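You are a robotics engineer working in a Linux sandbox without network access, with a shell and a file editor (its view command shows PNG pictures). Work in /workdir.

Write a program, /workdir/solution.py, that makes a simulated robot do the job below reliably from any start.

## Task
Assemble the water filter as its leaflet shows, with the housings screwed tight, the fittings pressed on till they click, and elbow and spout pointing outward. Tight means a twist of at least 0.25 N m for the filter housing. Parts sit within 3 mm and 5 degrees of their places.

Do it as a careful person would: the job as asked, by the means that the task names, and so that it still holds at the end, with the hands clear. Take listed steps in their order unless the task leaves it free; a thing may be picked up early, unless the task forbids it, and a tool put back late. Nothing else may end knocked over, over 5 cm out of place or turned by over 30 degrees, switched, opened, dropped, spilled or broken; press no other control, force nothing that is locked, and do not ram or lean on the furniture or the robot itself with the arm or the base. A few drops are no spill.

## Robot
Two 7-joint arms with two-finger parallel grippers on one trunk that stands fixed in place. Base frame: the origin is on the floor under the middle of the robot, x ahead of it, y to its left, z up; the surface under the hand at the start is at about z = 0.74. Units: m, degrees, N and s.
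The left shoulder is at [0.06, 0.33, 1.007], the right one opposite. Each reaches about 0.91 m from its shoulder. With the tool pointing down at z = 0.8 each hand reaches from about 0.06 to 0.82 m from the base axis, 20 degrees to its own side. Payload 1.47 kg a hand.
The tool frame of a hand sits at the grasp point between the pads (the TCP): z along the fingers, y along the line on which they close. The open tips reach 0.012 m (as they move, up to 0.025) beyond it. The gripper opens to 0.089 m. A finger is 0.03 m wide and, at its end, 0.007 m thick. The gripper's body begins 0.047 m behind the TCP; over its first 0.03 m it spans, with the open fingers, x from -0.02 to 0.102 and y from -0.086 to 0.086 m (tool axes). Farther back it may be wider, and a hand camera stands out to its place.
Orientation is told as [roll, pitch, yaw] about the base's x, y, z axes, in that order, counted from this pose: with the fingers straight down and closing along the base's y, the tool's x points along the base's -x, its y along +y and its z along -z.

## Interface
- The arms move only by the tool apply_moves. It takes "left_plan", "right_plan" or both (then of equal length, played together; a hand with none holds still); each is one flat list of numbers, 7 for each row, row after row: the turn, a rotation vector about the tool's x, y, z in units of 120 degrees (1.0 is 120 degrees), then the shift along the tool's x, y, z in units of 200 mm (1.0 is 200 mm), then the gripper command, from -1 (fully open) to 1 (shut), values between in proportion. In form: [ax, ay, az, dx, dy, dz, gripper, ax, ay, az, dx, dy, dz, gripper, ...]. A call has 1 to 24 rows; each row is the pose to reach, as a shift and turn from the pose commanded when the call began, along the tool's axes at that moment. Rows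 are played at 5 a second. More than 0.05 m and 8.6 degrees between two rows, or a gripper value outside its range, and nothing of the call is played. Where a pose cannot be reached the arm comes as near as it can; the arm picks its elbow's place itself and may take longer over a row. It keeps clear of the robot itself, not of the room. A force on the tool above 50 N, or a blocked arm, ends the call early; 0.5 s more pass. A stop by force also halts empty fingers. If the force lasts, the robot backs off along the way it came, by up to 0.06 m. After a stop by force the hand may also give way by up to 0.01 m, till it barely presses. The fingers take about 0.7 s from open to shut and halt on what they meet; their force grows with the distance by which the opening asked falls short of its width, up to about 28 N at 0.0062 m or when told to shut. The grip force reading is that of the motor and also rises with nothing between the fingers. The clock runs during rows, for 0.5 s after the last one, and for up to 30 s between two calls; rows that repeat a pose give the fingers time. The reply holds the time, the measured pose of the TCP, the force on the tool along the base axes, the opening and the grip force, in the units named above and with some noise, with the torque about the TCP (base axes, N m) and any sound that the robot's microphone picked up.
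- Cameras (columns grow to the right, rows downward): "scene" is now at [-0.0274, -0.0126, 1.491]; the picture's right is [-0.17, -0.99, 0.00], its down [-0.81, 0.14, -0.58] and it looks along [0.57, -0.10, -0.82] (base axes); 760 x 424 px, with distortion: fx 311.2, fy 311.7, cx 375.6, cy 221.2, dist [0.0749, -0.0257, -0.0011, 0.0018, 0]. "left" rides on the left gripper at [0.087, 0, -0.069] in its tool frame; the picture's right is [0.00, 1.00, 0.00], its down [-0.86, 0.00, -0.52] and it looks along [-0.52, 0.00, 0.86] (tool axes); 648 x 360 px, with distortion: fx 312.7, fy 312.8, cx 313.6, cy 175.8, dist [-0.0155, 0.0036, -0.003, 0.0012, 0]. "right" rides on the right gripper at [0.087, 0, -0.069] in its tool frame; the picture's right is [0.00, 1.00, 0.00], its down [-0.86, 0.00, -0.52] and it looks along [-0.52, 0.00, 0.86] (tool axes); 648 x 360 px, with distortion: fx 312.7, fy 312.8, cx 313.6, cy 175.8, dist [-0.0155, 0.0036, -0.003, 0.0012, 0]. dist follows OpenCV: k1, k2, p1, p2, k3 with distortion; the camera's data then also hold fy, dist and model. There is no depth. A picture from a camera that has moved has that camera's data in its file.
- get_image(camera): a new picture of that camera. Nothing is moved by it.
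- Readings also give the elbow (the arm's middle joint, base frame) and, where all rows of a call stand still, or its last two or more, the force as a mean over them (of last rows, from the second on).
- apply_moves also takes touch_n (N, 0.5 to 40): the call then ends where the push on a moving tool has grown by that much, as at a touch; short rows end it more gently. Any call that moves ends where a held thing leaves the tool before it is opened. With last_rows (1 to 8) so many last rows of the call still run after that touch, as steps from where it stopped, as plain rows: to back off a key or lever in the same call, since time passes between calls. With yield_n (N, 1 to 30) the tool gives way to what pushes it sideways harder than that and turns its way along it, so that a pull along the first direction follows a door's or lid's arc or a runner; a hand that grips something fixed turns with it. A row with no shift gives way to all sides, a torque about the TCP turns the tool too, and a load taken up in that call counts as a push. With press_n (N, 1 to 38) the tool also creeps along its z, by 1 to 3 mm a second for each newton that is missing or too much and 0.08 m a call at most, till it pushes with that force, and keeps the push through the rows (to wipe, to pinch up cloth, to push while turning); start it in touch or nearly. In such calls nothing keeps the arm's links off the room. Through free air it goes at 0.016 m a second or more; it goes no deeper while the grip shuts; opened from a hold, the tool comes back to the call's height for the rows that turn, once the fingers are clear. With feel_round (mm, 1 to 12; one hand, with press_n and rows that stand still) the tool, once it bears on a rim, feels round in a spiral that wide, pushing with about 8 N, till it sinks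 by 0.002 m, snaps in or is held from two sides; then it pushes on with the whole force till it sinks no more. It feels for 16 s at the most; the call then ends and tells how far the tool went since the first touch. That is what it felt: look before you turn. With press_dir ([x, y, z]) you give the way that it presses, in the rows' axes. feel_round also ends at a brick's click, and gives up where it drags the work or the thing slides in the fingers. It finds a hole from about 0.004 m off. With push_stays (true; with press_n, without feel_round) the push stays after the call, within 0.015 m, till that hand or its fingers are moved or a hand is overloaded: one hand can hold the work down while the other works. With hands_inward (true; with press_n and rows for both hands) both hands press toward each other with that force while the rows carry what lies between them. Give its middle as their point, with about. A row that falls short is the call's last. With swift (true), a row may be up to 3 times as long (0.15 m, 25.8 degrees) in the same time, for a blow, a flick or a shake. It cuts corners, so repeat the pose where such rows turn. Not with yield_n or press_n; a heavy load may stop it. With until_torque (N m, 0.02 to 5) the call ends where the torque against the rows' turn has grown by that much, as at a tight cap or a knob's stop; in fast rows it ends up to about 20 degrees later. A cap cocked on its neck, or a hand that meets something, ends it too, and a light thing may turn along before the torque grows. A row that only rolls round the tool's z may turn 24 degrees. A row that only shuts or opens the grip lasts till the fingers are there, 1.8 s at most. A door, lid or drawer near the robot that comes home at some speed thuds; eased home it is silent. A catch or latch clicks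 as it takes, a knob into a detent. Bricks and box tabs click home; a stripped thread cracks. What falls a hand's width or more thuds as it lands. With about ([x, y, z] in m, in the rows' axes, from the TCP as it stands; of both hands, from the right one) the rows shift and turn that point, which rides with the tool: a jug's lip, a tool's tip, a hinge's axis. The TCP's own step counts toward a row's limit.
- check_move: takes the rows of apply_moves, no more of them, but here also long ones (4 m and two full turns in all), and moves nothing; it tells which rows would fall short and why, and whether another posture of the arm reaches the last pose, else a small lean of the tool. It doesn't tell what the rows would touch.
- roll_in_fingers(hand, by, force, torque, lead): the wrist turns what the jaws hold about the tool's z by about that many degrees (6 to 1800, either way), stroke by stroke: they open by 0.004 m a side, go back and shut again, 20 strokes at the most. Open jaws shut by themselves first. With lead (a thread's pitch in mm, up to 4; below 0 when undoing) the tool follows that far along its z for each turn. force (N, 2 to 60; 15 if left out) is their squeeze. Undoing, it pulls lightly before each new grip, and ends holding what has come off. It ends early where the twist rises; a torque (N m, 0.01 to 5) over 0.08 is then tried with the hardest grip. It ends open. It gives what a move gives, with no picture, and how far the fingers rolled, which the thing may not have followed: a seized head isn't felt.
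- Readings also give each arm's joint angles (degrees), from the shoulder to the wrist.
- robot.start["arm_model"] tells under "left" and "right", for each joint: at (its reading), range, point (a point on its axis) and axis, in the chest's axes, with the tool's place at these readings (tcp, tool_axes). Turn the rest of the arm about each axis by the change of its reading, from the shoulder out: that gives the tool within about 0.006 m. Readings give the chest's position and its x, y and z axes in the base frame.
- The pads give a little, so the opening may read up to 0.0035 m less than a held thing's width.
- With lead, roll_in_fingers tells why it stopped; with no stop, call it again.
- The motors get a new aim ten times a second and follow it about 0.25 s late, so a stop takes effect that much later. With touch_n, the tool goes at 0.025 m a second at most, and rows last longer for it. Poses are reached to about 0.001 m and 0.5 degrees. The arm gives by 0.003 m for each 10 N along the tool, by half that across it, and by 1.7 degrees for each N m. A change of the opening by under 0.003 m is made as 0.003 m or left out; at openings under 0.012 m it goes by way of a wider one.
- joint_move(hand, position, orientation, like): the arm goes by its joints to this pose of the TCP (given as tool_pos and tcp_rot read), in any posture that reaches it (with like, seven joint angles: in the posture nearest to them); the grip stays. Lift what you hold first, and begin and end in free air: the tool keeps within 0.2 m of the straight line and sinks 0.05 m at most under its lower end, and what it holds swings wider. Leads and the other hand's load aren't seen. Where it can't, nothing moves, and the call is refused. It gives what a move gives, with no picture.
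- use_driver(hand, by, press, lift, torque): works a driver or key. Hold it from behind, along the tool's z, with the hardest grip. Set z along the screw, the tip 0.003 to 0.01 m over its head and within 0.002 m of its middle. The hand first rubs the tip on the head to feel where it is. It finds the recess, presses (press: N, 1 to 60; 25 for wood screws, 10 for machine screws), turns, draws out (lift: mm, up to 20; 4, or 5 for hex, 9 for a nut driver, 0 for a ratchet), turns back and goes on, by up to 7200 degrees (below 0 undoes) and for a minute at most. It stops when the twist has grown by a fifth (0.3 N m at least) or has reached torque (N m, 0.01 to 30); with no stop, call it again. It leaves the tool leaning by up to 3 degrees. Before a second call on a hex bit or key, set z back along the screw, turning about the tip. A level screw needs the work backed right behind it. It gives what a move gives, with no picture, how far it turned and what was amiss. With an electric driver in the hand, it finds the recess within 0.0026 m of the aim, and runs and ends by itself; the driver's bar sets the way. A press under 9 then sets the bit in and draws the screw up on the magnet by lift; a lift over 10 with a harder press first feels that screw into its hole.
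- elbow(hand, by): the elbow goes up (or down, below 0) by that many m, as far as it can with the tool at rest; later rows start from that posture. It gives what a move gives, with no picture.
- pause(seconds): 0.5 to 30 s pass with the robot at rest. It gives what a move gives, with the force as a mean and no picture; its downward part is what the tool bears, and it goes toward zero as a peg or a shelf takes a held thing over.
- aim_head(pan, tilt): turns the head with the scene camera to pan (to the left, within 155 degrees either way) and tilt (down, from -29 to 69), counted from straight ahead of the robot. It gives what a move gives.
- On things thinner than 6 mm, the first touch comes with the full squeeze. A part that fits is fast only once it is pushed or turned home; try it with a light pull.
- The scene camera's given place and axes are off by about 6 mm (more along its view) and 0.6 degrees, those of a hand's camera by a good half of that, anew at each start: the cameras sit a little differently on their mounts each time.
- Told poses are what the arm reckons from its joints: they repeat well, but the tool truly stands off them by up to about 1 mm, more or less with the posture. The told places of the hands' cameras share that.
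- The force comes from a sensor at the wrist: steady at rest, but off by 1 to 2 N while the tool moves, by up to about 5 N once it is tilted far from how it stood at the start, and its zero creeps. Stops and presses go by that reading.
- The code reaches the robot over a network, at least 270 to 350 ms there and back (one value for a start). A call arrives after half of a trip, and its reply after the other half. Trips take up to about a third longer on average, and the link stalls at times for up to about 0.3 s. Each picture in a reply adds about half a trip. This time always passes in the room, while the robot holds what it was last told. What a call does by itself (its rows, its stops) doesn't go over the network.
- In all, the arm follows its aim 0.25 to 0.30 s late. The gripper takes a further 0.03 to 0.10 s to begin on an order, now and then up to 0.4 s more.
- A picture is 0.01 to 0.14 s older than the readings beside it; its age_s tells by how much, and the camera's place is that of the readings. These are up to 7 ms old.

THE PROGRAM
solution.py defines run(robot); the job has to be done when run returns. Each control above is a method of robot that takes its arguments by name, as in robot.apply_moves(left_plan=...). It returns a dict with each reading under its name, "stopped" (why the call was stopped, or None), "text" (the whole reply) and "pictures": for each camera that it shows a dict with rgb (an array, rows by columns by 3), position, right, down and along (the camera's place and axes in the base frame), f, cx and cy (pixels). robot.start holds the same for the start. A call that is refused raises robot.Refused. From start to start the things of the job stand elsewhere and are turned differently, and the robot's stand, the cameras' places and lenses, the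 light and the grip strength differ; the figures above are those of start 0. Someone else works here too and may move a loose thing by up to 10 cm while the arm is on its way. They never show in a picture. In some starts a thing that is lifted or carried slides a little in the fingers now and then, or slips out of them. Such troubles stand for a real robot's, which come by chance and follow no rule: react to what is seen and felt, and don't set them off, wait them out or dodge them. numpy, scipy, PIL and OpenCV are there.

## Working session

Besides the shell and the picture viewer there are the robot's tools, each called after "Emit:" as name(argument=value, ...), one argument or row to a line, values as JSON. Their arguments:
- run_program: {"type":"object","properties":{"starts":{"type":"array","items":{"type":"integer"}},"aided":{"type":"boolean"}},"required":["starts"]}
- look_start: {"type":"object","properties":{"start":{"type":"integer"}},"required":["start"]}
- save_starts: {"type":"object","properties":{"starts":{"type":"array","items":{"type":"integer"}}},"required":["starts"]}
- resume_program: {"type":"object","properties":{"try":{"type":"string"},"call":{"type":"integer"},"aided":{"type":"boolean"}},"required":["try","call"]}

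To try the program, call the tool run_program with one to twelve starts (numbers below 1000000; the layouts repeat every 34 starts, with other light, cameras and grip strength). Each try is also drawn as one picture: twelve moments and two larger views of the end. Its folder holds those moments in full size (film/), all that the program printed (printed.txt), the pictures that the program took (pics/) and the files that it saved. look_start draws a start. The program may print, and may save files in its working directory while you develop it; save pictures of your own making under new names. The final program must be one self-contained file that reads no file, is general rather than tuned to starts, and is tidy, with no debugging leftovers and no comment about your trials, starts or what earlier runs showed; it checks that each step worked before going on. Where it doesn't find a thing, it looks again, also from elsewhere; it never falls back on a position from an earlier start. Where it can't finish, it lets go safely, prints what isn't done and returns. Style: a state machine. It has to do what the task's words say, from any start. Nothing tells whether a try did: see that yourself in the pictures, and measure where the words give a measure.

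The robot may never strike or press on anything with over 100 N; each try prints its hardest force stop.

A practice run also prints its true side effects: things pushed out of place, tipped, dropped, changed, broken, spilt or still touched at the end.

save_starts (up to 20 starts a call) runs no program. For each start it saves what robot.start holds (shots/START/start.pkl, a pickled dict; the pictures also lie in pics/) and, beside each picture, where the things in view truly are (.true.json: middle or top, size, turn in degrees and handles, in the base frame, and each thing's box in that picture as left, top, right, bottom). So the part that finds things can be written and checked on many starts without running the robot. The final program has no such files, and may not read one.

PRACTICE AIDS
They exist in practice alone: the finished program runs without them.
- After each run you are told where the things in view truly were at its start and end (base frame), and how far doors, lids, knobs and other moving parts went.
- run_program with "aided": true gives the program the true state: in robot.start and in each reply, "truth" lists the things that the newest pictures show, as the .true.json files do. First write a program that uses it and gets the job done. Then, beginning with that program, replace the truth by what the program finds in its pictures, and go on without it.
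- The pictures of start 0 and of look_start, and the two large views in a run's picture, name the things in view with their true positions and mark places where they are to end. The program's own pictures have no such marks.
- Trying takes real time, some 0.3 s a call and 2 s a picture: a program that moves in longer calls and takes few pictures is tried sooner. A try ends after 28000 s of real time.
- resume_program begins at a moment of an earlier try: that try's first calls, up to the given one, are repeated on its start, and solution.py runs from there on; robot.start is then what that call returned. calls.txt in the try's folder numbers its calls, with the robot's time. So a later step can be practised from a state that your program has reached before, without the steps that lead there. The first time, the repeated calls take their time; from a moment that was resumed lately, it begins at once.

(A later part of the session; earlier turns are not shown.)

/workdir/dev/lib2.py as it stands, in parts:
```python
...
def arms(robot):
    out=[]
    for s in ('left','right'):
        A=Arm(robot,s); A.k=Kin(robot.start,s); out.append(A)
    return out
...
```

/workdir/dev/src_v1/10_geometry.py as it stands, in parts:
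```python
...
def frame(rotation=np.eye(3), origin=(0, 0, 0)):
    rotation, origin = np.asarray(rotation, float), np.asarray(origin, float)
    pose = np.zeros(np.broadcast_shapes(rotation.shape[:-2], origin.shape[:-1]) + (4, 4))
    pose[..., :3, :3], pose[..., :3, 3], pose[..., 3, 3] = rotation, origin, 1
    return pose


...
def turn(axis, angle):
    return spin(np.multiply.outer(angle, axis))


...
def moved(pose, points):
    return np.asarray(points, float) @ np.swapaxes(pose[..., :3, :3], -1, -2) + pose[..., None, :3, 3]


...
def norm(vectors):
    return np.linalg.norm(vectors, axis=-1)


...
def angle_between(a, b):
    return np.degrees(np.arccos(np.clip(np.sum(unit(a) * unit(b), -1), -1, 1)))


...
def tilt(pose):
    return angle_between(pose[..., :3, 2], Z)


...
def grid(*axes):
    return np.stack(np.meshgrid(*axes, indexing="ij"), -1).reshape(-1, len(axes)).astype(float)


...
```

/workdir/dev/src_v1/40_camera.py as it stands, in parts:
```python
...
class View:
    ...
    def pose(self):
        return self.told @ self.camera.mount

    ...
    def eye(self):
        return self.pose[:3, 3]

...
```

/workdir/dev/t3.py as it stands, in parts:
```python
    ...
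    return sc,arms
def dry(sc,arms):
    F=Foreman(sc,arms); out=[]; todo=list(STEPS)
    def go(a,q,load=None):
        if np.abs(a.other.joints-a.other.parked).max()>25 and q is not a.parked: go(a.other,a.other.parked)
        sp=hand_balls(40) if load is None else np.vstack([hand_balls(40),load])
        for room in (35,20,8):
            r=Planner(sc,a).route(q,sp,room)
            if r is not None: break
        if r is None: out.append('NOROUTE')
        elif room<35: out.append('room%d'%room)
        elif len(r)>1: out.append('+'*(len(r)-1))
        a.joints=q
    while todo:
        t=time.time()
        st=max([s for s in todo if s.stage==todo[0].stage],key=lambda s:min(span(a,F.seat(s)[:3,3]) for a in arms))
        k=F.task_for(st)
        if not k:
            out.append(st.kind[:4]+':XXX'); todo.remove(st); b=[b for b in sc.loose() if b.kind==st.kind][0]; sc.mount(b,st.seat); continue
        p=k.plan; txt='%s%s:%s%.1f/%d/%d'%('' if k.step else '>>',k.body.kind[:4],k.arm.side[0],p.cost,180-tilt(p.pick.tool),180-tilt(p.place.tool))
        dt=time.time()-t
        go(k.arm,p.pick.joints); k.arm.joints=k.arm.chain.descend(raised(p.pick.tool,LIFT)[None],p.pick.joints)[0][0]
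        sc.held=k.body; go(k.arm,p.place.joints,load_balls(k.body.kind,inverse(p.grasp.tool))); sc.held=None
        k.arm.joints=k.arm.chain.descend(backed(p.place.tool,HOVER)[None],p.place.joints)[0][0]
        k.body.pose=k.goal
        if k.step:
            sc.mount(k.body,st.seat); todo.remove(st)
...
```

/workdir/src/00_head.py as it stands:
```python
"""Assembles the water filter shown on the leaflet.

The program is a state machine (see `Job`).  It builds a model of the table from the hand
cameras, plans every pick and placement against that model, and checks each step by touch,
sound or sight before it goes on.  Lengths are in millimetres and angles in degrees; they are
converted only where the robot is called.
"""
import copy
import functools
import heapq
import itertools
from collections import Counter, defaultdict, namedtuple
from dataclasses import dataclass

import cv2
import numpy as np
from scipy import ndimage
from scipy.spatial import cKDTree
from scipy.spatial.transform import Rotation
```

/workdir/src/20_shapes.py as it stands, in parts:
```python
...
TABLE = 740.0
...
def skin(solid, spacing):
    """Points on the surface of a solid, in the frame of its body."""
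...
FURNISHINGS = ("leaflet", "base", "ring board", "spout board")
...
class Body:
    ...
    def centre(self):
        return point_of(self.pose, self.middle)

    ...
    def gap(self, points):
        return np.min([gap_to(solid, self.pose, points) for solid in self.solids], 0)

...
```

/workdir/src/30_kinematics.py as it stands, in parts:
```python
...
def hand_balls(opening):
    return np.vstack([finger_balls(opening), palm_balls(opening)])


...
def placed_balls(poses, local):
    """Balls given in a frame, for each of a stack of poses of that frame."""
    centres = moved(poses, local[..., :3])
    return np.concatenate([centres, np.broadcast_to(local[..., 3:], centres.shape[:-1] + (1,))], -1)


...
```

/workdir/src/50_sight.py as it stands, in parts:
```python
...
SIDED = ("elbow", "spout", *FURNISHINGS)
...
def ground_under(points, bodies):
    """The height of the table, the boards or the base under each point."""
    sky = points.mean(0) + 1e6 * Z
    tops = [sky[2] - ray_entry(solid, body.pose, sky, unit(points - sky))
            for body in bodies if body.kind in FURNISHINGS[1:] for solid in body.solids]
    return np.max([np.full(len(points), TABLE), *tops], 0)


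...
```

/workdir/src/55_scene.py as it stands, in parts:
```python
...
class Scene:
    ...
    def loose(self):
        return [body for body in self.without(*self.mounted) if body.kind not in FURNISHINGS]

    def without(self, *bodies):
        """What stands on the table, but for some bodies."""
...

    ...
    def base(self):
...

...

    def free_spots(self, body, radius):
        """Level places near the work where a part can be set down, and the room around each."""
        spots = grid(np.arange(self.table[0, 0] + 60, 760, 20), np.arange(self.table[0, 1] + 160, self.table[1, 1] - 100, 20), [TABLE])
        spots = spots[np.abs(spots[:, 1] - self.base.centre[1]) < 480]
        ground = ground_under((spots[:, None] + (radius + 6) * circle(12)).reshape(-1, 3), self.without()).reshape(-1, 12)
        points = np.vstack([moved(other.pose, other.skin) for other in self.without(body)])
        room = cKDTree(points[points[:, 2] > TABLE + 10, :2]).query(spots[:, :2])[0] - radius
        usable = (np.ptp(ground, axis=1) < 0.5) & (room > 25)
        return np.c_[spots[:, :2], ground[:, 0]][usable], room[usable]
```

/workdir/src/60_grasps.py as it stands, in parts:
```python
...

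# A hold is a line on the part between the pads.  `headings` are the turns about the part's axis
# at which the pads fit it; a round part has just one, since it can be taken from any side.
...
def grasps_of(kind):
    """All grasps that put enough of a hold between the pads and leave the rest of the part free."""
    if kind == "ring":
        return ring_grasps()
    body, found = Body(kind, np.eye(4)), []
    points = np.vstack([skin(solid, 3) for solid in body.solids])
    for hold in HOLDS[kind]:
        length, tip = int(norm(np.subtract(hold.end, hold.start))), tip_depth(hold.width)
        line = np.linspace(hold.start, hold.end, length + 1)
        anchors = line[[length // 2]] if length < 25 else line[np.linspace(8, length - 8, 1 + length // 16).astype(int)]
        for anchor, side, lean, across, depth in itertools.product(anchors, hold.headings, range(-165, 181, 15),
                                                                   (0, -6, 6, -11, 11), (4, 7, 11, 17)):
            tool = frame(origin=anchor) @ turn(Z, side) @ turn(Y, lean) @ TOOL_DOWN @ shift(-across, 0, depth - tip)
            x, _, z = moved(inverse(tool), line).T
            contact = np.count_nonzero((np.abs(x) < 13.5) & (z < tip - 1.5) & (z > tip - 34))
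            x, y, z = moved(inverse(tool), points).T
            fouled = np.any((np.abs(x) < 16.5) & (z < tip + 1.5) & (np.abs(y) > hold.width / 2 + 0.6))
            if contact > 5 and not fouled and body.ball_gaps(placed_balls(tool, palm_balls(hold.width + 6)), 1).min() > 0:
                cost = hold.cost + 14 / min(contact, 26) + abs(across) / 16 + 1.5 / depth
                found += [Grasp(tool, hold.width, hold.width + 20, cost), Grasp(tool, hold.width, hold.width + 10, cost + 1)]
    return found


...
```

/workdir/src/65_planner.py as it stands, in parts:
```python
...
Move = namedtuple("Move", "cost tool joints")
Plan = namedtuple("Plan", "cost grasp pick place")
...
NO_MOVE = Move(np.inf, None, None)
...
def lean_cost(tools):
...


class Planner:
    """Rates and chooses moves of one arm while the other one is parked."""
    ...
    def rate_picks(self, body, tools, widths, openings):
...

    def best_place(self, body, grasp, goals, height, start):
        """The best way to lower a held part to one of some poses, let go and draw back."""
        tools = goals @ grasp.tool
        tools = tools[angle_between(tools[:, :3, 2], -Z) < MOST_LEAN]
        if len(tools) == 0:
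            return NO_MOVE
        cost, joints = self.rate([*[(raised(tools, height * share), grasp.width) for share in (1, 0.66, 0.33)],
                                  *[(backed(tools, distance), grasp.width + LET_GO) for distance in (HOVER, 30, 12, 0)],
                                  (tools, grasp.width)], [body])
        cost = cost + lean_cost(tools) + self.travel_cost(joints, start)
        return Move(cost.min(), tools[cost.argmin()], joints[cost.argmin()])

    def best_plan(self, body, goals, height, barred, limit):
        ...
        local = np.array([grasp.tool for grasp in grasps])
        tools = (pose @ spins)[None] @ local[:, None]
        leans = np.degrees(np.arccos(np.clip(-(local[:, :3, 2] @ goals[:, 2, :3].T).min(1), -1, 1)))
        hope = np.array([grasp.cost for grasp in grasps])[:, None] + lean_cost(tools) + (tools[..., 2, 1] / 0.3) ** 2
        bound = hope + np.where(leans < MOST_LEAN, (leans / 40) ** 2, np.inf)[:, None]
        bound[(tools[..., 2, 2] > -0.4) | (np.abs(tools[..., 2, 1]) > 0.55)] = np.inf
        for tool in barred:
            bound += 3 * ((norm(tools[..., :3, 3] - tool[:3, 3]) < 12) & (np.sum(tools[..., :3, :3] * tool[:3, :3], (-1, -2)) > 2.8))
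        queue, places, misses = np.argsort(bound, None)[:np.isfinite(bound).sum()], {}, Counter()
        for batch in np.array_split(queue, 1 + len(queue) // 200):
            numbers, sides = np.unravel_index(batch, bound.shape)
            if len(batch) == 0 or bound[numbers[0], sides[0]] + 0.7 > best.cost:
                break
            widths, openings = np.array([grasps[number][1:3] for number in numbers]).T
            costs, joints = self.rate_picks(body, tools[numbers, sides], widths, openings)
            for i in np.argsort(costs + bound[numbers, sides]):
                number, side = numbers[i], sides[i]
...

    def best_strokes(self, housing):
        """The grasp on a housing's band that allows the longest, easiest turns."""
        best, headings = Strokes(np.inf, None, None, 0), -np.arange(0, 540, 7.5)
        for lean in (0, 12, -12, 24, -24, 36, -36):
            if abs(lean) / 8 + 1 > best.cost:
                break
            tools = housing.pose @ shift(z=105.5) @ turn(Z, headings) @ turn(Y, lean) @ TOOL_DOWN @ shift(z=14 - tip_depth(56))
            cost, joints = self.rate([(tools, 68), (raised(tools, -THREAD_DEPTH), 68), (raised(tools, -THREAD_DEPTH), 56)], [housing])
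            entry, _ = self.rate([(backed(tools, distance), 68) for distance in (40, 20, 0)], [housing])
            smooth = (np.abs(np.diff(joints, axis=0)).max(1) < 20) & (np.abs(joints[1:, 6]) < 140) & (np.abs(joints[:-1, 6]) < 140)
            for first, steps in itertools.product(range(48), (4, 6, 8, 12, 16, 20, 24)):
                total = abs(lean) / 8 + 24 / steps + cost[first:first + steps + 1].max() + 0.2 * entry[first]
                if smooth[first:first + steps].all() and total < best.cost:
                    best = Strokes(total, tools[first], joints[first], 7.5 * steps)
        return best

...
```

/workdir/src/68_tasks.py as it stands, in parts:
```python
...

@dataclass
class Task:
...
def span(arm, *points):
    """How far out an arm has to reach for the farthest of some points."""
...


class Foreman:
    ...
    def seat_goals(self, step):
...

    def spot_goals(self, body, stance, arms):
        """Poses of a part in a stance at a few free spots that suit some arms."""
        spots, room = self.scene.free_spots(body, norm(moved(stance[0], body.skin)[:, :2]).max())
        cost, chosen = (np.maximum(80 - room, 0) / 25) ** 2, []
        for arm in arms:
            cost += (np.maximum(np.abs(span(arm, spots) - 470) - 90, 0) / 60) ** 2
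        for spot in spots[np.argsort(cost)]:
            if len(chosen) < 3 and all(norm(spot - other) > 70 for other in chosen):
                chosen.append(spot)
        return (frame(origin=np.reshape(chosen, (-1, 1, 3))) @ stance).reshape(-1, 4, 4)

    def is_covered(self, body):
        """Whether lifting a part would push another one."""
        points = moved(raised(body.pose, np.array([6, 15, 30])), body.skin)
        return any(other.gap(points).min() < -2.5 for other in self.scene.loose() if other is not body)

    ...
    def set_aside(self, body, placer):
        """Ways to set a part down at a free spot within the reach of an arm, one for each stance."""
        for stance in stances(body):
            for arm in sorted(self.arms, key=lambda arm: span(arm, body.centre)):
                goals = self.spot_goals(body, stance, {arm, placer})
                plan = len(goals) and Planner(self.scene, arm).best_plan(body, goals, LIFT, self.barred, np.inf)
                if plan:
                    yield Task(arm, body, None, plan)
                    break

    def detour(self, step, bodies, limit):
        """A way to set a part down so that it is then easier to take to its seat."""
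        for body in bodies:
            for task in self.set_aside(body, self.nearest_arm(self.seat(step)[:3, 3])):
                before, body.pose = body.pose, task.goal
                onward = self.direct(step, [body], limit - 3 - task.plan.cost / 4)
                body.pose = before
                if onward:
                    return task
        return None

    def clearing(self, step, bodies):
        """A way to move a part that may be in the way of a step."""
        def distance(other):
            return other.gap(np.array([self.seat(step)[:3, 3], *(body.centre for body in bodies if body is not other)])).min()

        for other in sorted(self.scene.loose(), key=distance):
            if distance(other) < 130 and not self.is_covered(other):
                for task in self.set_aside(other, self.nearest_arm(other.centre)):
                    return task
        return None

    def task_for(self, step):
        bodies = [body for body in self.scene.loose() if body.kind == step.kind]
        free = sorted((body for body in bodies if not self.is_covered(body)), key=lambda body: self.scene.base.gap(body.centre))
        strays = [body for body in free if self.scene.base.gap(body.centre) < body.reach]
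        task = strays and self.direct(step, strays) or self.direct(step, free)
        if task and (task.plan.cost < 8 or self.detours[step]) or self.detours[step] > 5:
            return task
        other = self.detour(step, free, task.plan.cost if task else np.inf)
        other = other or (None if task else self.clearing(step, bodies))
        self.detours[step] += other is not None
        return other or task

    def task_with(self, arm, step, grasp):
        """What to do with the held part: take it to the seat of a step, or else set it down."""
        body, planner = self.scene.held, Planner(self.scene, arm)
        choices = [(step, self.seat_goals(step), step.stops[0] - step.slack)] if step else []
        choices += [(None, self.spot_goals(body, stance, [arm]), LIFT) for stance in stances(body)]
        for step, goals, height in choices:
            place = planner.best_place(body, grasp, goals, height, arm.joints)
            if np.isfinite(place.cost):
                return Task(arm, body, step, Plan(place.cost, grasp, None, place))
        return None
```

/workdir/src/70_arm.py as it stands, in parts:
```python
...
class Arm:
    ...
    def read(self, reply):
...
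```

```bash
cd /workdir && python - <<'E'
def sub(f,a,b,n=1):
    s=open(f).read(); assert s.count(a)>=1,(f,a); assert n==0 or s.count(a)==n,(f,a,s.count(a)); open(f,'w').write(s.replace(a,b))
f='/workdir/src/60_grasps.py'
s=open(f).read()
a=s.index('# A hold is'); b=s.index('@dataclass')
s=s[:a]+'''# A hold is a line on the part that comes between the pads.  `sides` are the turns of the tool, from
# pointing down the part's axis, at which the pads fit it.  A round part needs just one of them.
Hold = namedtuple("Hold", "start end width sides cost")
Grasp = namedtuple("Grasp", "tool width opening cost")  # the tool's pose in the frame of the part

ROUND, FLANKS, FRONTS, ENDS = turn(Z, [0]), turn(Z, [0, 180]), turn(Z, [90, 270]), turn(X, [90, 270])
CARTRIDGE_HOLDS = [Hold((0, 0, 0), (0, 0, 100), 37.6, ROUND, 0)]
HOLDS = {
    "sediment": CARTRIDGE_HOLDS, "carbon": CARTRIDGE_HOLDS, "resin": CARTRIDGE_HOLDS,
    "plug": [Hold((0, 0, 16.2), (0, 0, 30), 15.5, ROUND, 0), Hold((0, 0, 11), (0, 0, 17), 35.4, ROUND, 2)],
    "housing": [Hold((0, 0, 95), (0, 0, 116), 56, ROUND, 0), Hold((0, 0, 15), (0, 0, 93), 52, ROUND, 1)],
    "gauge": [Hold((0, 0, 21), (0, 0, 34), 34, ROUND, 0)],
    "knob": [Hold((0, 0, 0), (0, 0, 24), 27.5, ROUND, 0)],
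    "elbow": [Hold((0, 0, 0), (0, 0, 32), 20, FLANKS, 0), Hold((12, 0, 16), (12, 0, 30), 44, FRONTS, 0.5),
              Hold((-8, 0, 16), (8, 0, 16), 32, ENDS, 1)],
    "spout": [Hold((0, 0, 112), (6, 0, 156), 12, FLANKS, 0), Hold((0, 0, 35), (0, 0, 125), 12, FLANKS, 1.5),
              Hold((0, 0, 35), (0, 0, 125), 12, FRONTS, 1.5)],
}


'''+s[b:]
s=s.replace("hold.headings, range(","hold.sides, range(").replace("frame(origin=anchor) @ turn(Z, side) @","frame(origin=anchor) @ side @")
open(f,'w').write(s)
f='/workdir/src/68_tasks.py'
sub(f,'''        """Poses of a part in a stance at a few free spots that suit some arms."""''','''        """Poses of a part in a stance at a few free spots that suit some arms.  A part that does
        not stand is laid with its top toward the last of these arms."""''')
sub(f,'''        return (frame(origin=np.reshape(chosen, (-1, 1, 3))) @ stance).reshape(-1, 4, 4)
''','''        goals = (frame(origin=np.reshape(chosen, (-1, 1, 3))) @ stance).reshape(-1, 4, 4)
        homeward = angle_between(goals[:, :2, 2], (arms[-1].chain.shoulder - goals[:, :3, 3])[:, :2]) < 65
        return goals[homeward | (np.abs(goals[:, 2, 2]) > 0.99)]
''')
sub(f,"{arm, placer}","[arm, placer]")
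sub(f,'''        """A way to set a part down so that it is then easier to take to its seat."""
        for body in bodies:''','''        """A way to set a part down so that it is then easier to take to its seat.  With no limit
        to the cost, a way that only brings it into a handier pose will do."""
        handier = None
        for body in bodies:''')
sub(f,'''                    return task
        return None

    def clearing''','''                    return task
                if limit == np.inf and not self.detours[body] and not handier:
                    handier = task
        return handier

    def clearing''')
sub(f,'''            if distance(other) < 130 and not self.is_covered(other):''','''            if distance(other) < 130 and self.detours[other] < 2 and not self.is_covered(other):''')
sub(f,'''        self.detours[step] += other is not None
''','''        if other:
            self.detours.update([step, other.body])
''')
E
cat >> dev/t3.py <<'E'
E
python - <<'E'
s=open('/workdir/dev/t3.py').read()
s=s.replace("def dry(sc,arms):",'''def diag(sc,arms,F,st):
    seat=F.seat(st); print('  DIAG',st.kind,'seat',seat[:3,3],[int(span(a,seat[:3,3])) for a in arms])
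    G=grasps_of(st.kind)
    for a in arms:
        P=Planner(sc,a); d={}
        for g in G[::2][::max(1,len(G)//300)]:
            m=P.best_place(None,g,F.seat_goals(st),st.stops[0]-st.slack,a.joints)
            if np.isfinite(m.cost): k=(int(g.width),int(round(180-tilt(m.tool)))); d[k]=min(d.get(k,99),float(round(m.cost,1)))
        print('     place',a.side,d)
    for b in sc.loose():
      if b.kind==st.kind:
        print('    body',b.centre,'tilt %.0f'%tilt(b.pose),'covered',F.is_covered(b),[int(span(a,b.centre)) for a in arms],'near',[(o.kind,int(o.gap(b.centre))) for o in sc.bodies if o is not b and o.gap(b.centre)<70])
        sp=np.eye(4)[None] if b.kind in SIDED else turn(Z,np.degrees(np.arctan2(b.pose[2,1],b.pose[2,0]))+np.arange(0,360,30))
        GG=G[::max(1,len(G)//400)|1]; T=(b.pose@sp)[None]@np.array([g.tool for g in GG])[:,None]; I=np.argwhere((T[...,2,2]<-0.4)&(np.abs(T[...,2,1])<0.55))
        for a in arms:
            c,j=Planner(sc,a).rate_picks(b,T[I[:,0],I[:,1]],np.array([GG[i].width for i in I[:,0]]),np.array([GG[i].opening for i in I[:,0]])); d={}
            for (i,_),cc in zip(I,c):
                if np.isfinite(cc): k=(int(GG[i].width),int(round(180-tilt(GG[i].tool)))); d[k]=min(d.get(k,99),float(round(cc,1)))
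            print('      pick',a.side,d)
def dry(sc,arms):''').replace("            out.append(st.kind[:4]+':XXX');","            if os.environ.get('DIAG'): diag(sc,arms,F,st)\n            out.append(st.kind[:4]+':XXX');")
open('/workdir/dev/t3.py','w').write(s)
E
export OMP_NUM_THREADS=1 OPENBLAS_NUM_THREADS=1 DIAG=1; (timeout 550 python dev/t3.py 0 > /tmp/a0 2>&1 & timeout 550 python dev/t3.py 1 > /tmp/a1 2>&1; wait); cat /tmp/a0 /tmp/a1 | sed 's/ +*//g;' >/dev/null; cat /tmp/a0 /tmp/a1 | sed 's/ ++* / /g; s/ ++* / /g'
```

```text
34 ring:r3.4/0/0 ring:l3.7/0/0 ring:l3.9/0/0 resi:r0.9/0/0 carb:l0.9/0/0 sedi:l0.8/0/0 plug:l1.9/0/0 plug:l2.2/0/0 >>plug:l8.2/10/45^0(5s) plug:r2.1/0/0 hous:r4.1/43/45[1.1/0/180] hous:r3.9/44/45[1.1/0/180] hous:r6.3/21/74[1.1/0/180] knob:r3.9/14/14 gaug:r2.1/14/14 spou:r1.2/0/0(7s) >>elbo:r12.6/45/45^0(4s) elbo:r2.8/14/14 37s
  DIAG ring seat [760.3  32.9 776. ] [760, 788]
     place left {}
     place right {}
    body [680.  150.  742.7] tilt 0 covered False [645, 784] near [('ring board', 37)]
      pick left {(9, 0): 1.7}
      pick right {}
    body [ 560.  -130.   742.7] tilt 0 covered False [679, 538] near [('base', 65), ('spout board', 47)]
      pick left {(9, 0): 1.7}
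      pick right {(9, 0): 1.8}
    body [560.  470.  742.7] tilt 0 covered False [519, 943] near [('ring board', 46), ('carbon', 61)]
      pick left {(9, 0): 1.8}
      pick right {}
  DIAG plug seat [760.3  32.9 864. ] [760, 788]
     place left {}
     place right {}
    body [640. 470. 755.] tilt 0 covered False [596, 988] near [('ring board', 44), ('plug', 62)]
      pick left {(15, 0): 0.1, (35, 45): 0.2, (35, 30): 0.1, (35, 15): 0.0, (35, 0): 0.1, (35, 60): 0.2}
      pick right {}
    body [640. 130. 755.] tilt 0 covered False [613, 740] near [('base', 49), ('ring board', 57)]
      pick left {(15, 0): 0.1, (35, 45): 0.8, (35, 30): 0.3, (35, 15): 0.1, (35, 0): 0.1, (35, 60): 0.4}
      pick right {(35, 45): 1.2, (35, 30): 1.6, (35, 15): 0.3, (35, 60): 1.4}
    body [720. 470. 755.] tilt 0 covered False [674, 1037] near [('ring board', 44), ('plug', 62)]
      pick left {(15, 0): 0.0, (35, 45): 0.2, (35, 30): 0.1, (35, 15): 0.1, (35, 0): 0.0, (35, 60): 0.3}
      pick right {}
  DIAG housing seat [586.5  40.6 787. ] [600, 643]
     place left {(56, 75): 3.7, (56, 60): 2.4, (56, 45): 1.4, (56, 30): 0.7, (56, 15): 0.3, (56, 0): 0.2, (52, 60): 2.7, (52, 45): 1.6, (52, 75): 4.0}
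     place right {(56, 75): 3.7, (56, 60): 2.4, (56, 45): 1.4, (56, 30): 0.7, (56, 15): 0.2, (56, 0): 0.3, (52, 60): 2.7, (52, 45): 1.6, (52, 75): 3.9}
    body [ 724.7 -230.3  775.9] tilt 87 covered False [869, 672] near [('spout board', 27)]
      pick left {(52, 105): 4.4, (52, 135): 9.0}
      pick right {(56, 120): 0.4, (56, 105): 0.7, (56, 135): 4.0, (52, 120): 0.5, (52, 105): 0.2, (52, 90): 0.1, (52, 75): 0.1, (52, 135): 3.0}
  DIAG elbow seat [564.9 -40.6 776. ] [626, 582]
     place left {(20, 15): 0.4, (20, 45): 2.4, (20, 30): 2.8, (44, 0): 1.2}
     place right {(20, 15): 1.0, (20, 45): 2.7, (20, 30): 3.3, (44, 45): 1.7, (44, 75): 4.4, (44, 30): 1.2, (44, 0): 1.5}
    body [ 838.5 -122.2  748.9] tilt 90 covered False [900, 805] near [('base', 55), ('spout board', 52)]
      pick left {}
      pick right {}
36 >>ring:l3.9/0/0^0 >>ring:l3.8/0/0^0 >>ring:l3.8/0/0^0 >>carb:l1.1/14/14^0 >>carb:l0.7/0/0^0 >>resi:l0.7/0/0^0 ring:XXX ring:l3.0/0/0 ring:l3.1/0/0 resi:l2.0/30/30 carb:l1.0/0/0 sedi:l1.1/14/14 >>plug:l2.0/0/0^0(61s) >>plug:l2.0/0/0^0(62s) >>plug:l1.8/0/0^0(50s) >>plug:l1.9/0/0^0(51s) >>plug:l1.9/0/0^0(51s) plug:XXX plug:l4.1/0/0 plug:l2.0/0/0 hous:r4.8/44/45[6.1/24/60] hous:r5.4/27/59[1.6/0/180] >>gaug:r1.4/0/0^0(4s) hous:XXX knob:r2.8/14/14 gaug:r1.5/0/0 spou:r2.4/29/30 elbo:XXX 371s
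38 ring:l3.5/0/0 ring:l7.2/0/0 ring:l3.5/0/0 carb:l4.4/18/60 resi:l1.3/14/14 sedi:l0.7/0/0 plug:l4.6/0/0 >>plug:l3.6/39/0^0(8s) plug:r2.6/0/0 plug:l2.1/0/0 hous:r3.9/43/45[1.9/0/180] hous:r1.3/14/14[1.1/0/180] hous:r5.0/14/75[1.1/0/180] knob:r2.0/0/0 gaug:r1.5/0/0 spou:r1.2/0/0 >>elbo:r5.3/13/15^89 >>elbo:l7.7/30/59^0 elbo:l2.3/15/14 19s
  DIAG housing seat [658.7  96.5 787. ] [642, 735]
     place left {(56, 75): 3.7, (56, 60): 2.4, (56, 45): 1.4, (56, 30): 0.7, (56, 15): 0.3, (56, 0): 0.3, (52, 60): 2.7, (52, 45): 1.6, (52, 75): 4.0}
     place right {(56, 75): 3.7, (56, 60): 2.4, (56, 45): 1.4, (56, 30): 0.6, (56, 15): 2.1, (52, 60): 2.6, (52, 45): 1.6, (52, 75): 3.9}
    body [ 600.5 -560.9  767.8] tilt 92 covered False [1042, 587] near []
      pick left {}
      pick right {(52, 135): 0.3, (52, 120): 0.3, (52, 105): 0.3, (52, 90): 0.4}
40 ring:l3.4/0/0 ring:l7.1/0/0 ring:l3.5/0/0 carb:l1.0/0/0 resi:l1.0/14/14 sedi:l0.8/0/0 plug:l4.1/0/0 >>plug:r11.7/14/14^0(13s) plug:r2.0/0/0 plug:l4.7/39/0 hous:r4.9/8/75[1.6/0/180] NOROUTE >>hous:r8.2/19/74^0(6s) hous:r1.3/14/14[1.1/0/180] hous:XXX knob:r2.5/0/0 gaug:r1.4/0/0 spou:r1.2/1/0 >>elbo:r7.7/41/30^0 elbo:l2.2/14/14 43s
42 ring:l3.4/0/0 ring:l3.4/0/0 ring:l3.4/0/0 carb:l1.1/14/14 resi:l1.4/14/14 sedi:l0.8/0/0 plug:l1.9/0/0 plug:l4.8/0/0 >>plug:l6.7/10/30^0 plug:l2.0/0/0 hous:r1.3/14/14[1.1/0/180] hous:r4.7/10/74[1.1/0/180] hous:r6.1/21/74[1.1/0/180] NOROUTE knob:r1.9/0/0 gaug:r1.5/0/0 spou:r1.1/1/0 >>elbo:r3.6/4/0^89 room8 >>elbo:r9.3/59/30^0 elbo:l2.6/15/14 24s
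  DIAG elbow seat [632.8  47.5 776. ] [638, 685]
     place left {(20, 30): 5.2, (44, 45): 1.7, (44, 75): 4.4, (44, 30): 0.9, (44, 0): 1.1}
     place right {(20, 30): 3.7, (44, 0): 3.4}
    body [ 570.  -160.   749.5] tilt 90 covered False [707, 537] near [('spout board', 56)]
      pick left {(44, 75): 0.5, (44, 90): 1.2}
      pick right {(44, 75): 4.0, (44, 90): 2.6, (44, 105): 5.5, (32, 90): 2.2}
44 ring:r3.4/0/0 ring:l3.5/0/0 ring:l3.6/0/0 sedi:l0.8/0/0 carb:l0.9/0/0 resi:l0.9/0/0 plug:l2.7/0/0 plug:l2.1/0/0(5s) >>plug:l6.8/9/30^0(7s) plug:r2.5/0/0 hous:r5.5/32/59[1.1/0/180] hous:r5.5/43/45[1.1/0/180] hous:r6.3/33/59[1.1/0/180] gaug:r1.6/0/0 knob:r1.8/0/0 >>elbo:r4.3/10/15^89 elbo:XXX spou:r0.8/0/0 34s
35 ring:r3.4/0/0 ring:l3.5/0/0 ring:l4.1/0/0 carb:r0.9/0/0 resi:l1.2/14/14 sedi:l1.0/14/14 plug:l2.1/0/0 plug:l2.1/0/0 >>plug:l1.9/0/0^0(12s) plug:r2.5/0/0 hous:r5.4/15/74[1.1/0/180] hous:r7.0/22/74[1.1/0/180] NOROUTE >>hous:r6.9/30/0^89(5s) hous:r5.0/30/59[1.1/0/180] knob:r2.1/0/0 gaug:r1.7/0/0 spou:r2.1/14/14(7s) >>elbo:r4.0/7/15^89(5s) >>elbo:r8.1/30/59^0 elbo:r2.0/14/14 52s
37 ring:l3.8/0/0 ring:l3.9/0/0 ring:l3.8/0/0 sedi:l0.8/0/0 carb:l0.9/0/0 resi:l1.1/14/14 plug:l2.1/0/0 plug:l1.9/0/0 plug:l5.6/40/0 hous:r4.3/25/59[1.1/0/180] hous:r8.0/19/75[1.1/0/180](6s) >>hous:r13.1/47/59^0(9s) hous:r1.2/0/0[1.1/0/180] gaug:r3.1/30/30 knob:l2.0/0/0 >>elbo:r3.1/4/0^89 >>elbo:r7.7/59/30^0 elbo:l1.9/14/14 room20 spou:r0.9/0/0 30s
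39 ring:r3.3/0/0 ring:r3.3/0/0 ring:r3.4/0/0 sedi:l0.9/0/0 carb:l1.3/14/14 resi:r0.9/0/0 plug:l2.1/0/0 plug:r2.3/0/0 >>plug:l2.0/0/0^0(9s) plug:r2.1/0/0 hous:r5.1/13/74[1.1/0/180] hous:r1.1/0/0[1.1/0/180] hous:r6.3/23/74[1.1/0/180] gaug:r1.8/0/0 knob:r2.9/14/14 >>elbo:r8.5/43/45^0 elbo:r2.0/14/14 spou:r1.0/0/0 23s
41 ring:r3.4/0/0 ring:l3.5/0/0 ring:l3.5/0/0 sedi:l0.9/0/0 carb:l0.7/0/0 resi:l1.1/14/14 plug:l3.4/0/0 plug:l2.3/0/0 plug:l3.0/0/0 hous:r1.0/0/0[1.1/0/180] room20 hous:r5.0/17/75[1.1/0/180] room8 hous:r6.3/20/75[1.1/0/180] gaug:r1.9/0/0 knob:r2.2/0/0 >>elbo:r3.1/5/0^89 >>elbo:l9.6/59/30^0 elbo:l2.5/14/14 spou:r0.9/0/0 19s
43 ring:l3.4/0/0 ring:l5.0/0/0 ring:l3.4/0/0 carb:l0.9/0/0 resi:l4.3/44/45 sedi:l0.8/0/0 plug:l2.4/0/0 plug:r2.1/0/0 plug:l2.1/0/0 hous:r6.2/15/74[1.1/0/180] hous:r6.4/16/75[1.1/0/180] hous:r6.1/23/59[1.1/0/180] room8 knob:r2.4/0/0 gaug:r2.1/0/0 spou:r1.2/0/0 >>elbo:r8.6/31/59^0 elbo:l2.9/14/14 16s
45 ring:r3.4/0/0 ring:r3.3/0/0 room8 ring:r3.5/0/0 sedi:l0.9/0/0 carb:r0.9/0/0 resi:l4.6/1/60 plug:r2.2/0/0 plug:l2.3/0/0 plug:l2.4/0/0 hous:r1.3/14/14[1.1/0/180] hous:r4.1/42/45[1.1/0/180] hous:r6.7/35/59[1.1/0/180] NOROUTE gaug:r1.8/0/0 knob:r3.6/14/14 >>elbo:r3.2/5/0^89 elbo:r7.5/59/30 spou:r1.0/0/0 21s
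```

```bash
cd /workdir && python - <<'E'
def sub(f,a,b,n=1):
    s=open(f).read(); assert s.count(a)>=1,(f,a); assert n==0 or s.count(a)==n,(f,a,s.count(a)); open(f,'w').write(s.replace(a,b))
sub('src/60_grasps.py','(4, 7, 11, 17))','(1.5, 4, 7, 11, 17))')
sub('src/00_head.py','from scipy.spatial import cKDTree\n','')
f='src/55_scene.py'
s=open(f).read()
s=s[:s.index('    def free_spots')]+'''    def free_places(self, body, stance):
        """Poses of a part in a stance on level ground all over the work's part of the table, by
        spot and heading, and the room around the part in each."""
        corner = np.array([self.table[0, 0], self.base.centre[1] - 600])
        cells = grid(corner[0] + np.arange(0, 550, 5), corner[1] + np.arange(0, 1200, 5), [TABLE])
        ground = ground_under(cells, self.without()).reshape(110, 240)
        taken = (ground > TABLE + 10) | (np.abs(cells[:, 1] - self.table[:, 1].mean()) > np.ptp(self.table[:, 1]) / 2 - 20).reshape(110, 240)
        taken[[0, -1]], taken[:, [0, -1]] = True, True

        def cell_of(points):
            return tuple(np.moveaxis(np.clip(np.rint((points[..., :2] - corner) / 5), 0, (109, 239)).astype(int), -1, 0))

        for other in self.without(body):
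            points = moved(other.pose, other.skin)
            taken[cell_of(points[points[:, 2] > TABLE + (10 if other.kind in FURNISHINGS else 0)])] = True
        spots = cells.reshape(110, 240, 3)[8:-8:4, 8:-8:4].reshape(-1, 3)
        footprint = moved(stance, body.skin[::len(body.skin) // 40 | 1]) * 1.15
        under = cell_of(spots[:, None, None] + footprint)
        room = np.where(np.ptp(ground[under], axis=-1) < 0.5, 5 * ndimage.distance_transform_edt(~taken)[under].min(-1), 0)
        spots[:, 2] = ground[cell_of(spots)]
        return frame(origin=spots[:, None]) @ stance, room
'''
open(f,'w').write(s)
f='src/68_tasks.py'
s=open(f).read()
a=s.index('    def spot_goals'); b=s.index('    def is_covered')
s=s[:a]+'''    def spot_goals(self, body, stance, arm, placer):
        """Poses of a part in a stance at free spots where one arm can set it down, and from which
        the placer can take it as nearly from its top as that stance allows."""
        poses, room = self.scene.free_places(body, stance)
        cost = np.where(room > 25, (np.maximum(80 - room, 0) / 25) ** 2, np.inf)
        for one in (arm, placer):
            cost += (np.maximum(np.abs(span(one, poses[..., :3, 3]) - 470) - 90, 0) / 60) ** 2
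        goals = []
        for column, costs in zip(poses.swapaxes(0, 1), cost.T):
            for _ in range(5):
                if np.isfinite(costs.min()):
                    goals.append(column[costs.argmin()])
                    costs[norm(column[:, :3, 3] - goals[-1][:3, 3]) < 80] = np.inf
        if not goals:
            return np.zeros((0, 4, 4))
        goals = np.array(goals)
        ease = Planner(self.scene, placer).rate_rests(body, goals)
        return goals[np.argsort(ease)[:min(36, np.sum(ease <= min(ease.min() + 1.5, 1e6)))]] if np.isfinite(ease).any() else goals[:48]

'''+s[b:]
s=s.replace("self.spot_goals(body, stance, [arm, placer])","self.spot_goals(body, stance, arm, placer)").replace("self.spot_goals(body, stance, [arm])","self.spot_goals(body, stance, arm, arm)")
s=s.replace("not self.detours[body] and not handier","self.detours[body] < 2 and not handier")
open(f,'w').write(s)
f='src/65_planner.py'
sub(f,'''    def best_place(self, body''','''    def rate_rests(self, body, poses):
        """How hard it would be to take a part from each of some resting poses, by one of the
        grasps that come most nearly from its top."""
        cost = np.full(len(poses), np.inf)
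        for facing in np.unique(np.round(poses[:, 2, :3], 1), axis=0):
            alike, usable = np.flatnonzero(norm(poses[:, 2, :3] - facing) < 0.1), {}
            for grasp in sorted(grasps_of(body.kind), key=lambda grasp: grasp.cost + 3 * lean_cost(grasp.tool)):
                tool, slant = poses[alike[0]] @ grasp.tool, tuple(np.round(grasp.tool[:3, :3], 1).flat)
                if tool[2, 2] < -0.65 and abs(tool[2, 1]) < 0.1 and slant not in usable:
                    hand = placed_balls(tool, hand_balls(grasp.width))
                    if (hand[:, 2] - hand[:, 3]).min() > moved(poses[alike[0]], body.skin)[:, 2].min() + 0.5:
                        usable[slant] = grasp
                if len(usable) == 2:
                    break
            for grasp in usable.values():
                cost[alike] = np.minimum(cost[alike], self.rate_picks(body, poses[alike] @ grasp.tool, grasp.width, grasp.opening)[0])
        return cost

    def best_place(self, body''')
s=open(f).read()
a=s.index('        queue, places, misses'); b=s.index('    def best_strokes')
s=s[:a]+'''        places, tries = {}, Counter()
        slants = [(grasp.width, *np.round(grasp.tool[:3, 2], 1)) for grasp in grasps]
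        while bound.min() + 0.7 < best.cost:
            batch = np.argsort(bound, None)[:min(200, np.isfinite(bound).sum())]
            numbers, sides = np.unravel_index(batch, bound.shape)
            costs, joints = self.rate_picks(body, tools[numbers, sides], *np.array([grasps[number][1:3] for number in numbers]).T)
            hopes, bound[numbers, sides] = costs + bound[numbers, sides], np.inf
            for i in np.argsort(hopes):
                number, pick = numbers[i], Move(costs[i], tools[numbers[i], sides[i]], joints[i])
                key = grasps[number].tool.tobytes()
                if hopes[i] + 0.2 < best.cost and key not in places and tries[slants[number]] < 8:
                    places[key] = self.best_place(body, grasps[number], goals, height, pick.joints)
                    tries[slants[number]] += 1
                total = hopes[i] - (leans[number] / 40) ** 2 + places.get(key, NO_MOVE).cost
                if total < best.cost:
                    best = Plan(total, grasps[number], pick, places[key])
            bound[[tries[slant] == 8 for slant in slants]] = np.inf
        return best if best.grasp else None

'''+s[b:]
open(f,'w').write(s)
E
export OMP_NUM_THREADS=1 OPENBLAS_NUM_THREADS=1 DIAG=1; (timeout 550 python dev/t3.py 0 > /tmp/a0 2>&1 & timeout 550 python dev/t3.py 1 > /tmp/a1 2>&1; wait); cat /tmp/a0 /tmp/a1 | sed 's/ ++* / /g; s/ ++* / /g' | grep -v "pick \|   body"
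```

```text
34 ring:r3.4/0/0 ring:l3.7/0/0 ring:l3.9/0/0 resi:r0.9/0/0 carb:l0.9/0/0 sedi:l0.8/0/0 plug:l1.9/0/0 plug:l2.2/0/0 plug:l4.4/26/14 hous:r4.2/43/45[1.1/0/180] hous:r3.9/44/45[1.1/0/180] hous:r6.3/21/74[1.1/0/180] knob:r3.9/14/14 gaug:r2.1/14/14 spou:r1.2/0/0(11s) >>elbo:r9.7/30/59^0(7s) elbo:r4.0/0/0 43s
  DIAG ring seat [760.3  32.9 776. ] [760, 788]
     place left {}
     place right {}
  DIAG elbow seat [564.9 -40.6 776. ] [626, 582]
     place left {(20, 15): 1.0, (20, 0): 1.9, (20, 30): 3.0, (20, 60): 4.2, (20, 75): 4.2, (20, 45): 2.5, (44, 15): 2.1}
     place right {(20, 15): 0.9, (20, 0): 2.1, (20, 30): 3.4, (20, 60): 4.1, (20, 45): 1.9, (44, 60): 3.8, (44, 75): 4.1, (44, 45): 1.8, (44, 15): 2.3}
36 >>ring:l3.9/0/0^0 >>ring:l3.7/0/0^0 >>ring:l3.8/0/0^0 >>ring:l3.3/0/0^0 >>ring:l3.4/0/0^0 >>ring:l3.4/0/0^0 ring:XXX ring:l3.0/0/0 ring:l3.0/0/0 resi:l2.3/14/14 carb:l1.0/14/14 sedi:l1.0/14/14 plug:l4.8/30/30 plug:l4.1/0/0 plug:l2.0/0/0 hous:r4.8/44/45[6.1/24/60] hous:r5.4/27/59[1.6/0/180] >>hous:r2.3/3/0^89(8s) hous:r4.5/59/30[1.1/0/180] knob:r2.8/14/14 gaug:r1.8/0/0 spou:r2.4/29/30 elbo:XXX 50s
38 ring:l3.5/0/0 ring:l7.2/0/0 ring:l3.5/0/0 carb:l5.2/13/60 resi:l1.3/14/14 sedi:l0.7/0/0 plug:l3.8/14/14 plug:l4.0/14/14 plug:l3.6/39/0 hous:r3.9/43/45[1.9/0/180] hous:r1.3/14/14[1.1/0/180] hous:r5.0/14/75[1.1/0/180] knob:r2.0/0/0 gaug:r1.5/0/0 spou:r1.2/0/0 >>elbo:r5.2/13/15^89 >>elbo:l7.4/30/59^0 elbo:l2.3/14/14 17s
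40 ring:l3.4/0/0 ring:l7.1/0/0 ring:l3.5/0/0 carb:l1.0/0/0 resi:l1.0/14/14 sedi:l0.8/0/0 plug:l4.1/0/0 plug:l5.1/5/45 plug:r6.9/14/14 hous:r4.8/8/75[1.6/0/180](4s) NOROUTE >>hous:r8.3/19/74^0(9s) room8 hous:r1.3/14/14[1.1/0/180] >>hous:r2.5/13/15^89(9s) hous:l4.1/30/59[1.1/0/180] knob:r2.5/0/0 gaug:r1.4/0/0 spou:r1.1/1/0 >>elbo:r7.6/41/30^0 elbo:l2.2/14/14 36s
42 ring:l3.4/0/0 ring:l3.4/0/0 ring:l3.4/0/0 carb:l1.1/14/14 resi:l1.4/14/14 sedi:l0.8/0/0 plug:l1.9/0/0 plug:l4.3/10/30 plug:l2.0/0/0 hous:r1.3/14/14[1.1/0/180] hous:r4.7/10/74[1.1/0/180] hous:r6.1/21/74[1.1/0/180] NOROUTE knob:r1.9/0/0 gaug:r1.5/0/0 spou:r1.1/1/0 >>elbo:r3.8/4/0^89(5s) >>elbo:r8.0/30/59^0 elbo:l2.6/15/14 19s
  DIAG elbow seat [632.8  47.5 776. ] [638, 685]
     place left {(20, 0): 2.7, (20, 30): 5.2, (44, 60): 4.1, (44, 75): 4.2, (44, 45): 1.5, (44, 15): 1.9}
     place right {(20, 0): 3.4, (20, 30): 3.7}
44 ring:r3.4/0/0 ring:l3.5/0/0 ring:l3.6/0/0 sedi:l0.8/0/0 carb:l0.9/0/0 resi:l0.9/0/0 plug:l2.7/0/0 plug:l4.1/24/14 plug:l2.1/0/0 hous:r5.6/32/59[1.1/0/180] hous:r5.5/43/45[1.1/0/180] hous:r6.3/33/59[1.1/0/180] gaug:r1.6/0/0 knob:r1.8/0/0 >>elbo:r4.2/10/14^89 >>elbo:r8.9/59/30^0(10s) elbo:XXX spou:r0.9/0/0 42s
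35 ring:r3.4/0/0 ring:l3.5/0/0 ring:l4.1/0/0 carb:r0.9/0/0 resi:l1.2/14/14 sedi:l1.0/14/14 plug:l2.1/0/0 plug:l2.1/0/0 plug:l3.9/14/14 hous:r5.6/15/74[1.1/0/180] hous:r7.0/22/74[1.1/0/180] NOROUTE >>hous:r6.8/30/0^89(7s) hous:r3.9/30/59[1.1/0/180] knob:r2.1/0/0 gaug:r1.7/0/0 spou:r2.1/14/14(12s) >>elbo:r4.0/7/15^89(10s) >>elbo:r7.4/59/30^0(5s) elbo:r4.4/45/45 61s
  DIAG elbow seat [595.8  68.2 776. ] [596, 667]
     place left {(20, 15): 0.8, (20, 0): 4.5, (44, 60): 4.2, (44, 75): 4.2, (44, 45): 1.5, (44, 15): 1.9}
     place right {(20, 0): 2.2, (20, 30): 2.4}
37 ring:l3.8/0/0 ring:l3.9/0/0 ring:l3.8/0/0 sedi:l0.8/0/0 carb:l0.9/0/0 resi:l1.1/14/14 plug:l2.1/0/0 plug:l4.2/25/14 plug:l2.0/0/0 hous:r4.3/25/59[1.1/0/180] >>hous:r8.8/31/74^0(13s) hous:r1.0/0/0[1.1/0/180] room20 >>hous:r13.8/40/59^0(11s) hous:l1.0/0/0[1.1/0/180] gaug:r2.9/30/30 knob:l2.0/0/0 >>elbo:r3.0/4/0^89(5s) >>elbo:r7.3/59/30^0(9s) elbo:XXX room20 spou:r0.9/0/0 67s
39 ring:r3.3/0/0 ring:r3.3/0/0 ring:r3.4/0/0 sedi:l0.9/0/0 carb:l1.3/14/14 resi:r0.9/0/0 plug:l2.1/0/0 plug:r2.3/0/0 plug:l4.9/30/30 hous:r5.2/13/74[1.1/0/180] NOROUTE hous:r1.2/0/0[1.1/0/180] hous:r6.3/23/74[1.1/0/180] gaug:r1.8/0/0 knob:r2.9/14/14 >>elbo:r8.2/28/59^0 elbo:r2.4/14/14 spou:r1.1/0/0 19s
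  DIAG elbow seat [632.5  18.9 776. ] [651, 670]
     place left {(20, 0): 3.1, (20, 30): 5.7, (44, 60): 4.1, (44, 75): 4.2, (44, 45): 1.5, (44, 15): 2.0}
     place right {(20, 0): 2.2, (20, 30): 3.3}
41 ring:r3.4/0/0 ring:l3.5/0/0 ring:l3.5/0/0 sedi:l0.9/0/0 carb:l0.7/0/0 resi:l1.1/14/14 plug:l3.4/0/0 plug:l2.3/0/0 plug:l3.0/0/0 hous:r1.0/0/0[1.1/0/180] room20 hous:r5.0/17/75[1.1/0/180] room8 hous:r6.3/20/75[1.1/0/180] gaug:r1.9/0/0 knob:r2.2/0/0 >>elbo:r3.2/5/0^89 >>elbo:r8.6/59/30^0(9s) elbo:XXX spou:r0.9/0/0 48s
43 ring:l3.4/0/0 ring:l5.0/0/0 ring:l3.4/0/0 carb:l0.9/0/0 resi:l4.3/44/45 sedi:l0.8/0/0 plug:l2.4/0/0 plug:r2.1/0/0 plug:l2.1/0/0 hous:r6.2/15/74[1.1/0/180] hous:r6.4/16/75[1.1/0/180](4s) hous:r6.1/23/59[1.1/0/180] room8 knob:r2.4/0/0 gaug:r2.1/0/0 spou:r1.2/0/0 >>elbo:r8.5/31/59^0 elbo:l2.2/14/14 22s
45 ring:r3.4/0/0 ring:r3.3/0/0 room8 ring:r3.5/0/0 sedi:l0.9/0/0 carb:r0.9/0/0 resi:l4.6/1/60 plug:r2.2/0/0 plug:l2.3/0/0 plug:l2.4/0/0 hous:r1.3/14/14[1.1/0/180] hous:r4.1/42/45[1.1/0/180] hous:r6.7/35/59[1.1/0/180] NOROUTE gaug:r1.8/0/0 knob:r3.6/14/14 >>elbo:r8.9/29/59^0 elbo:r2.1/14/14 spou:r0.9/0/0 20s
```

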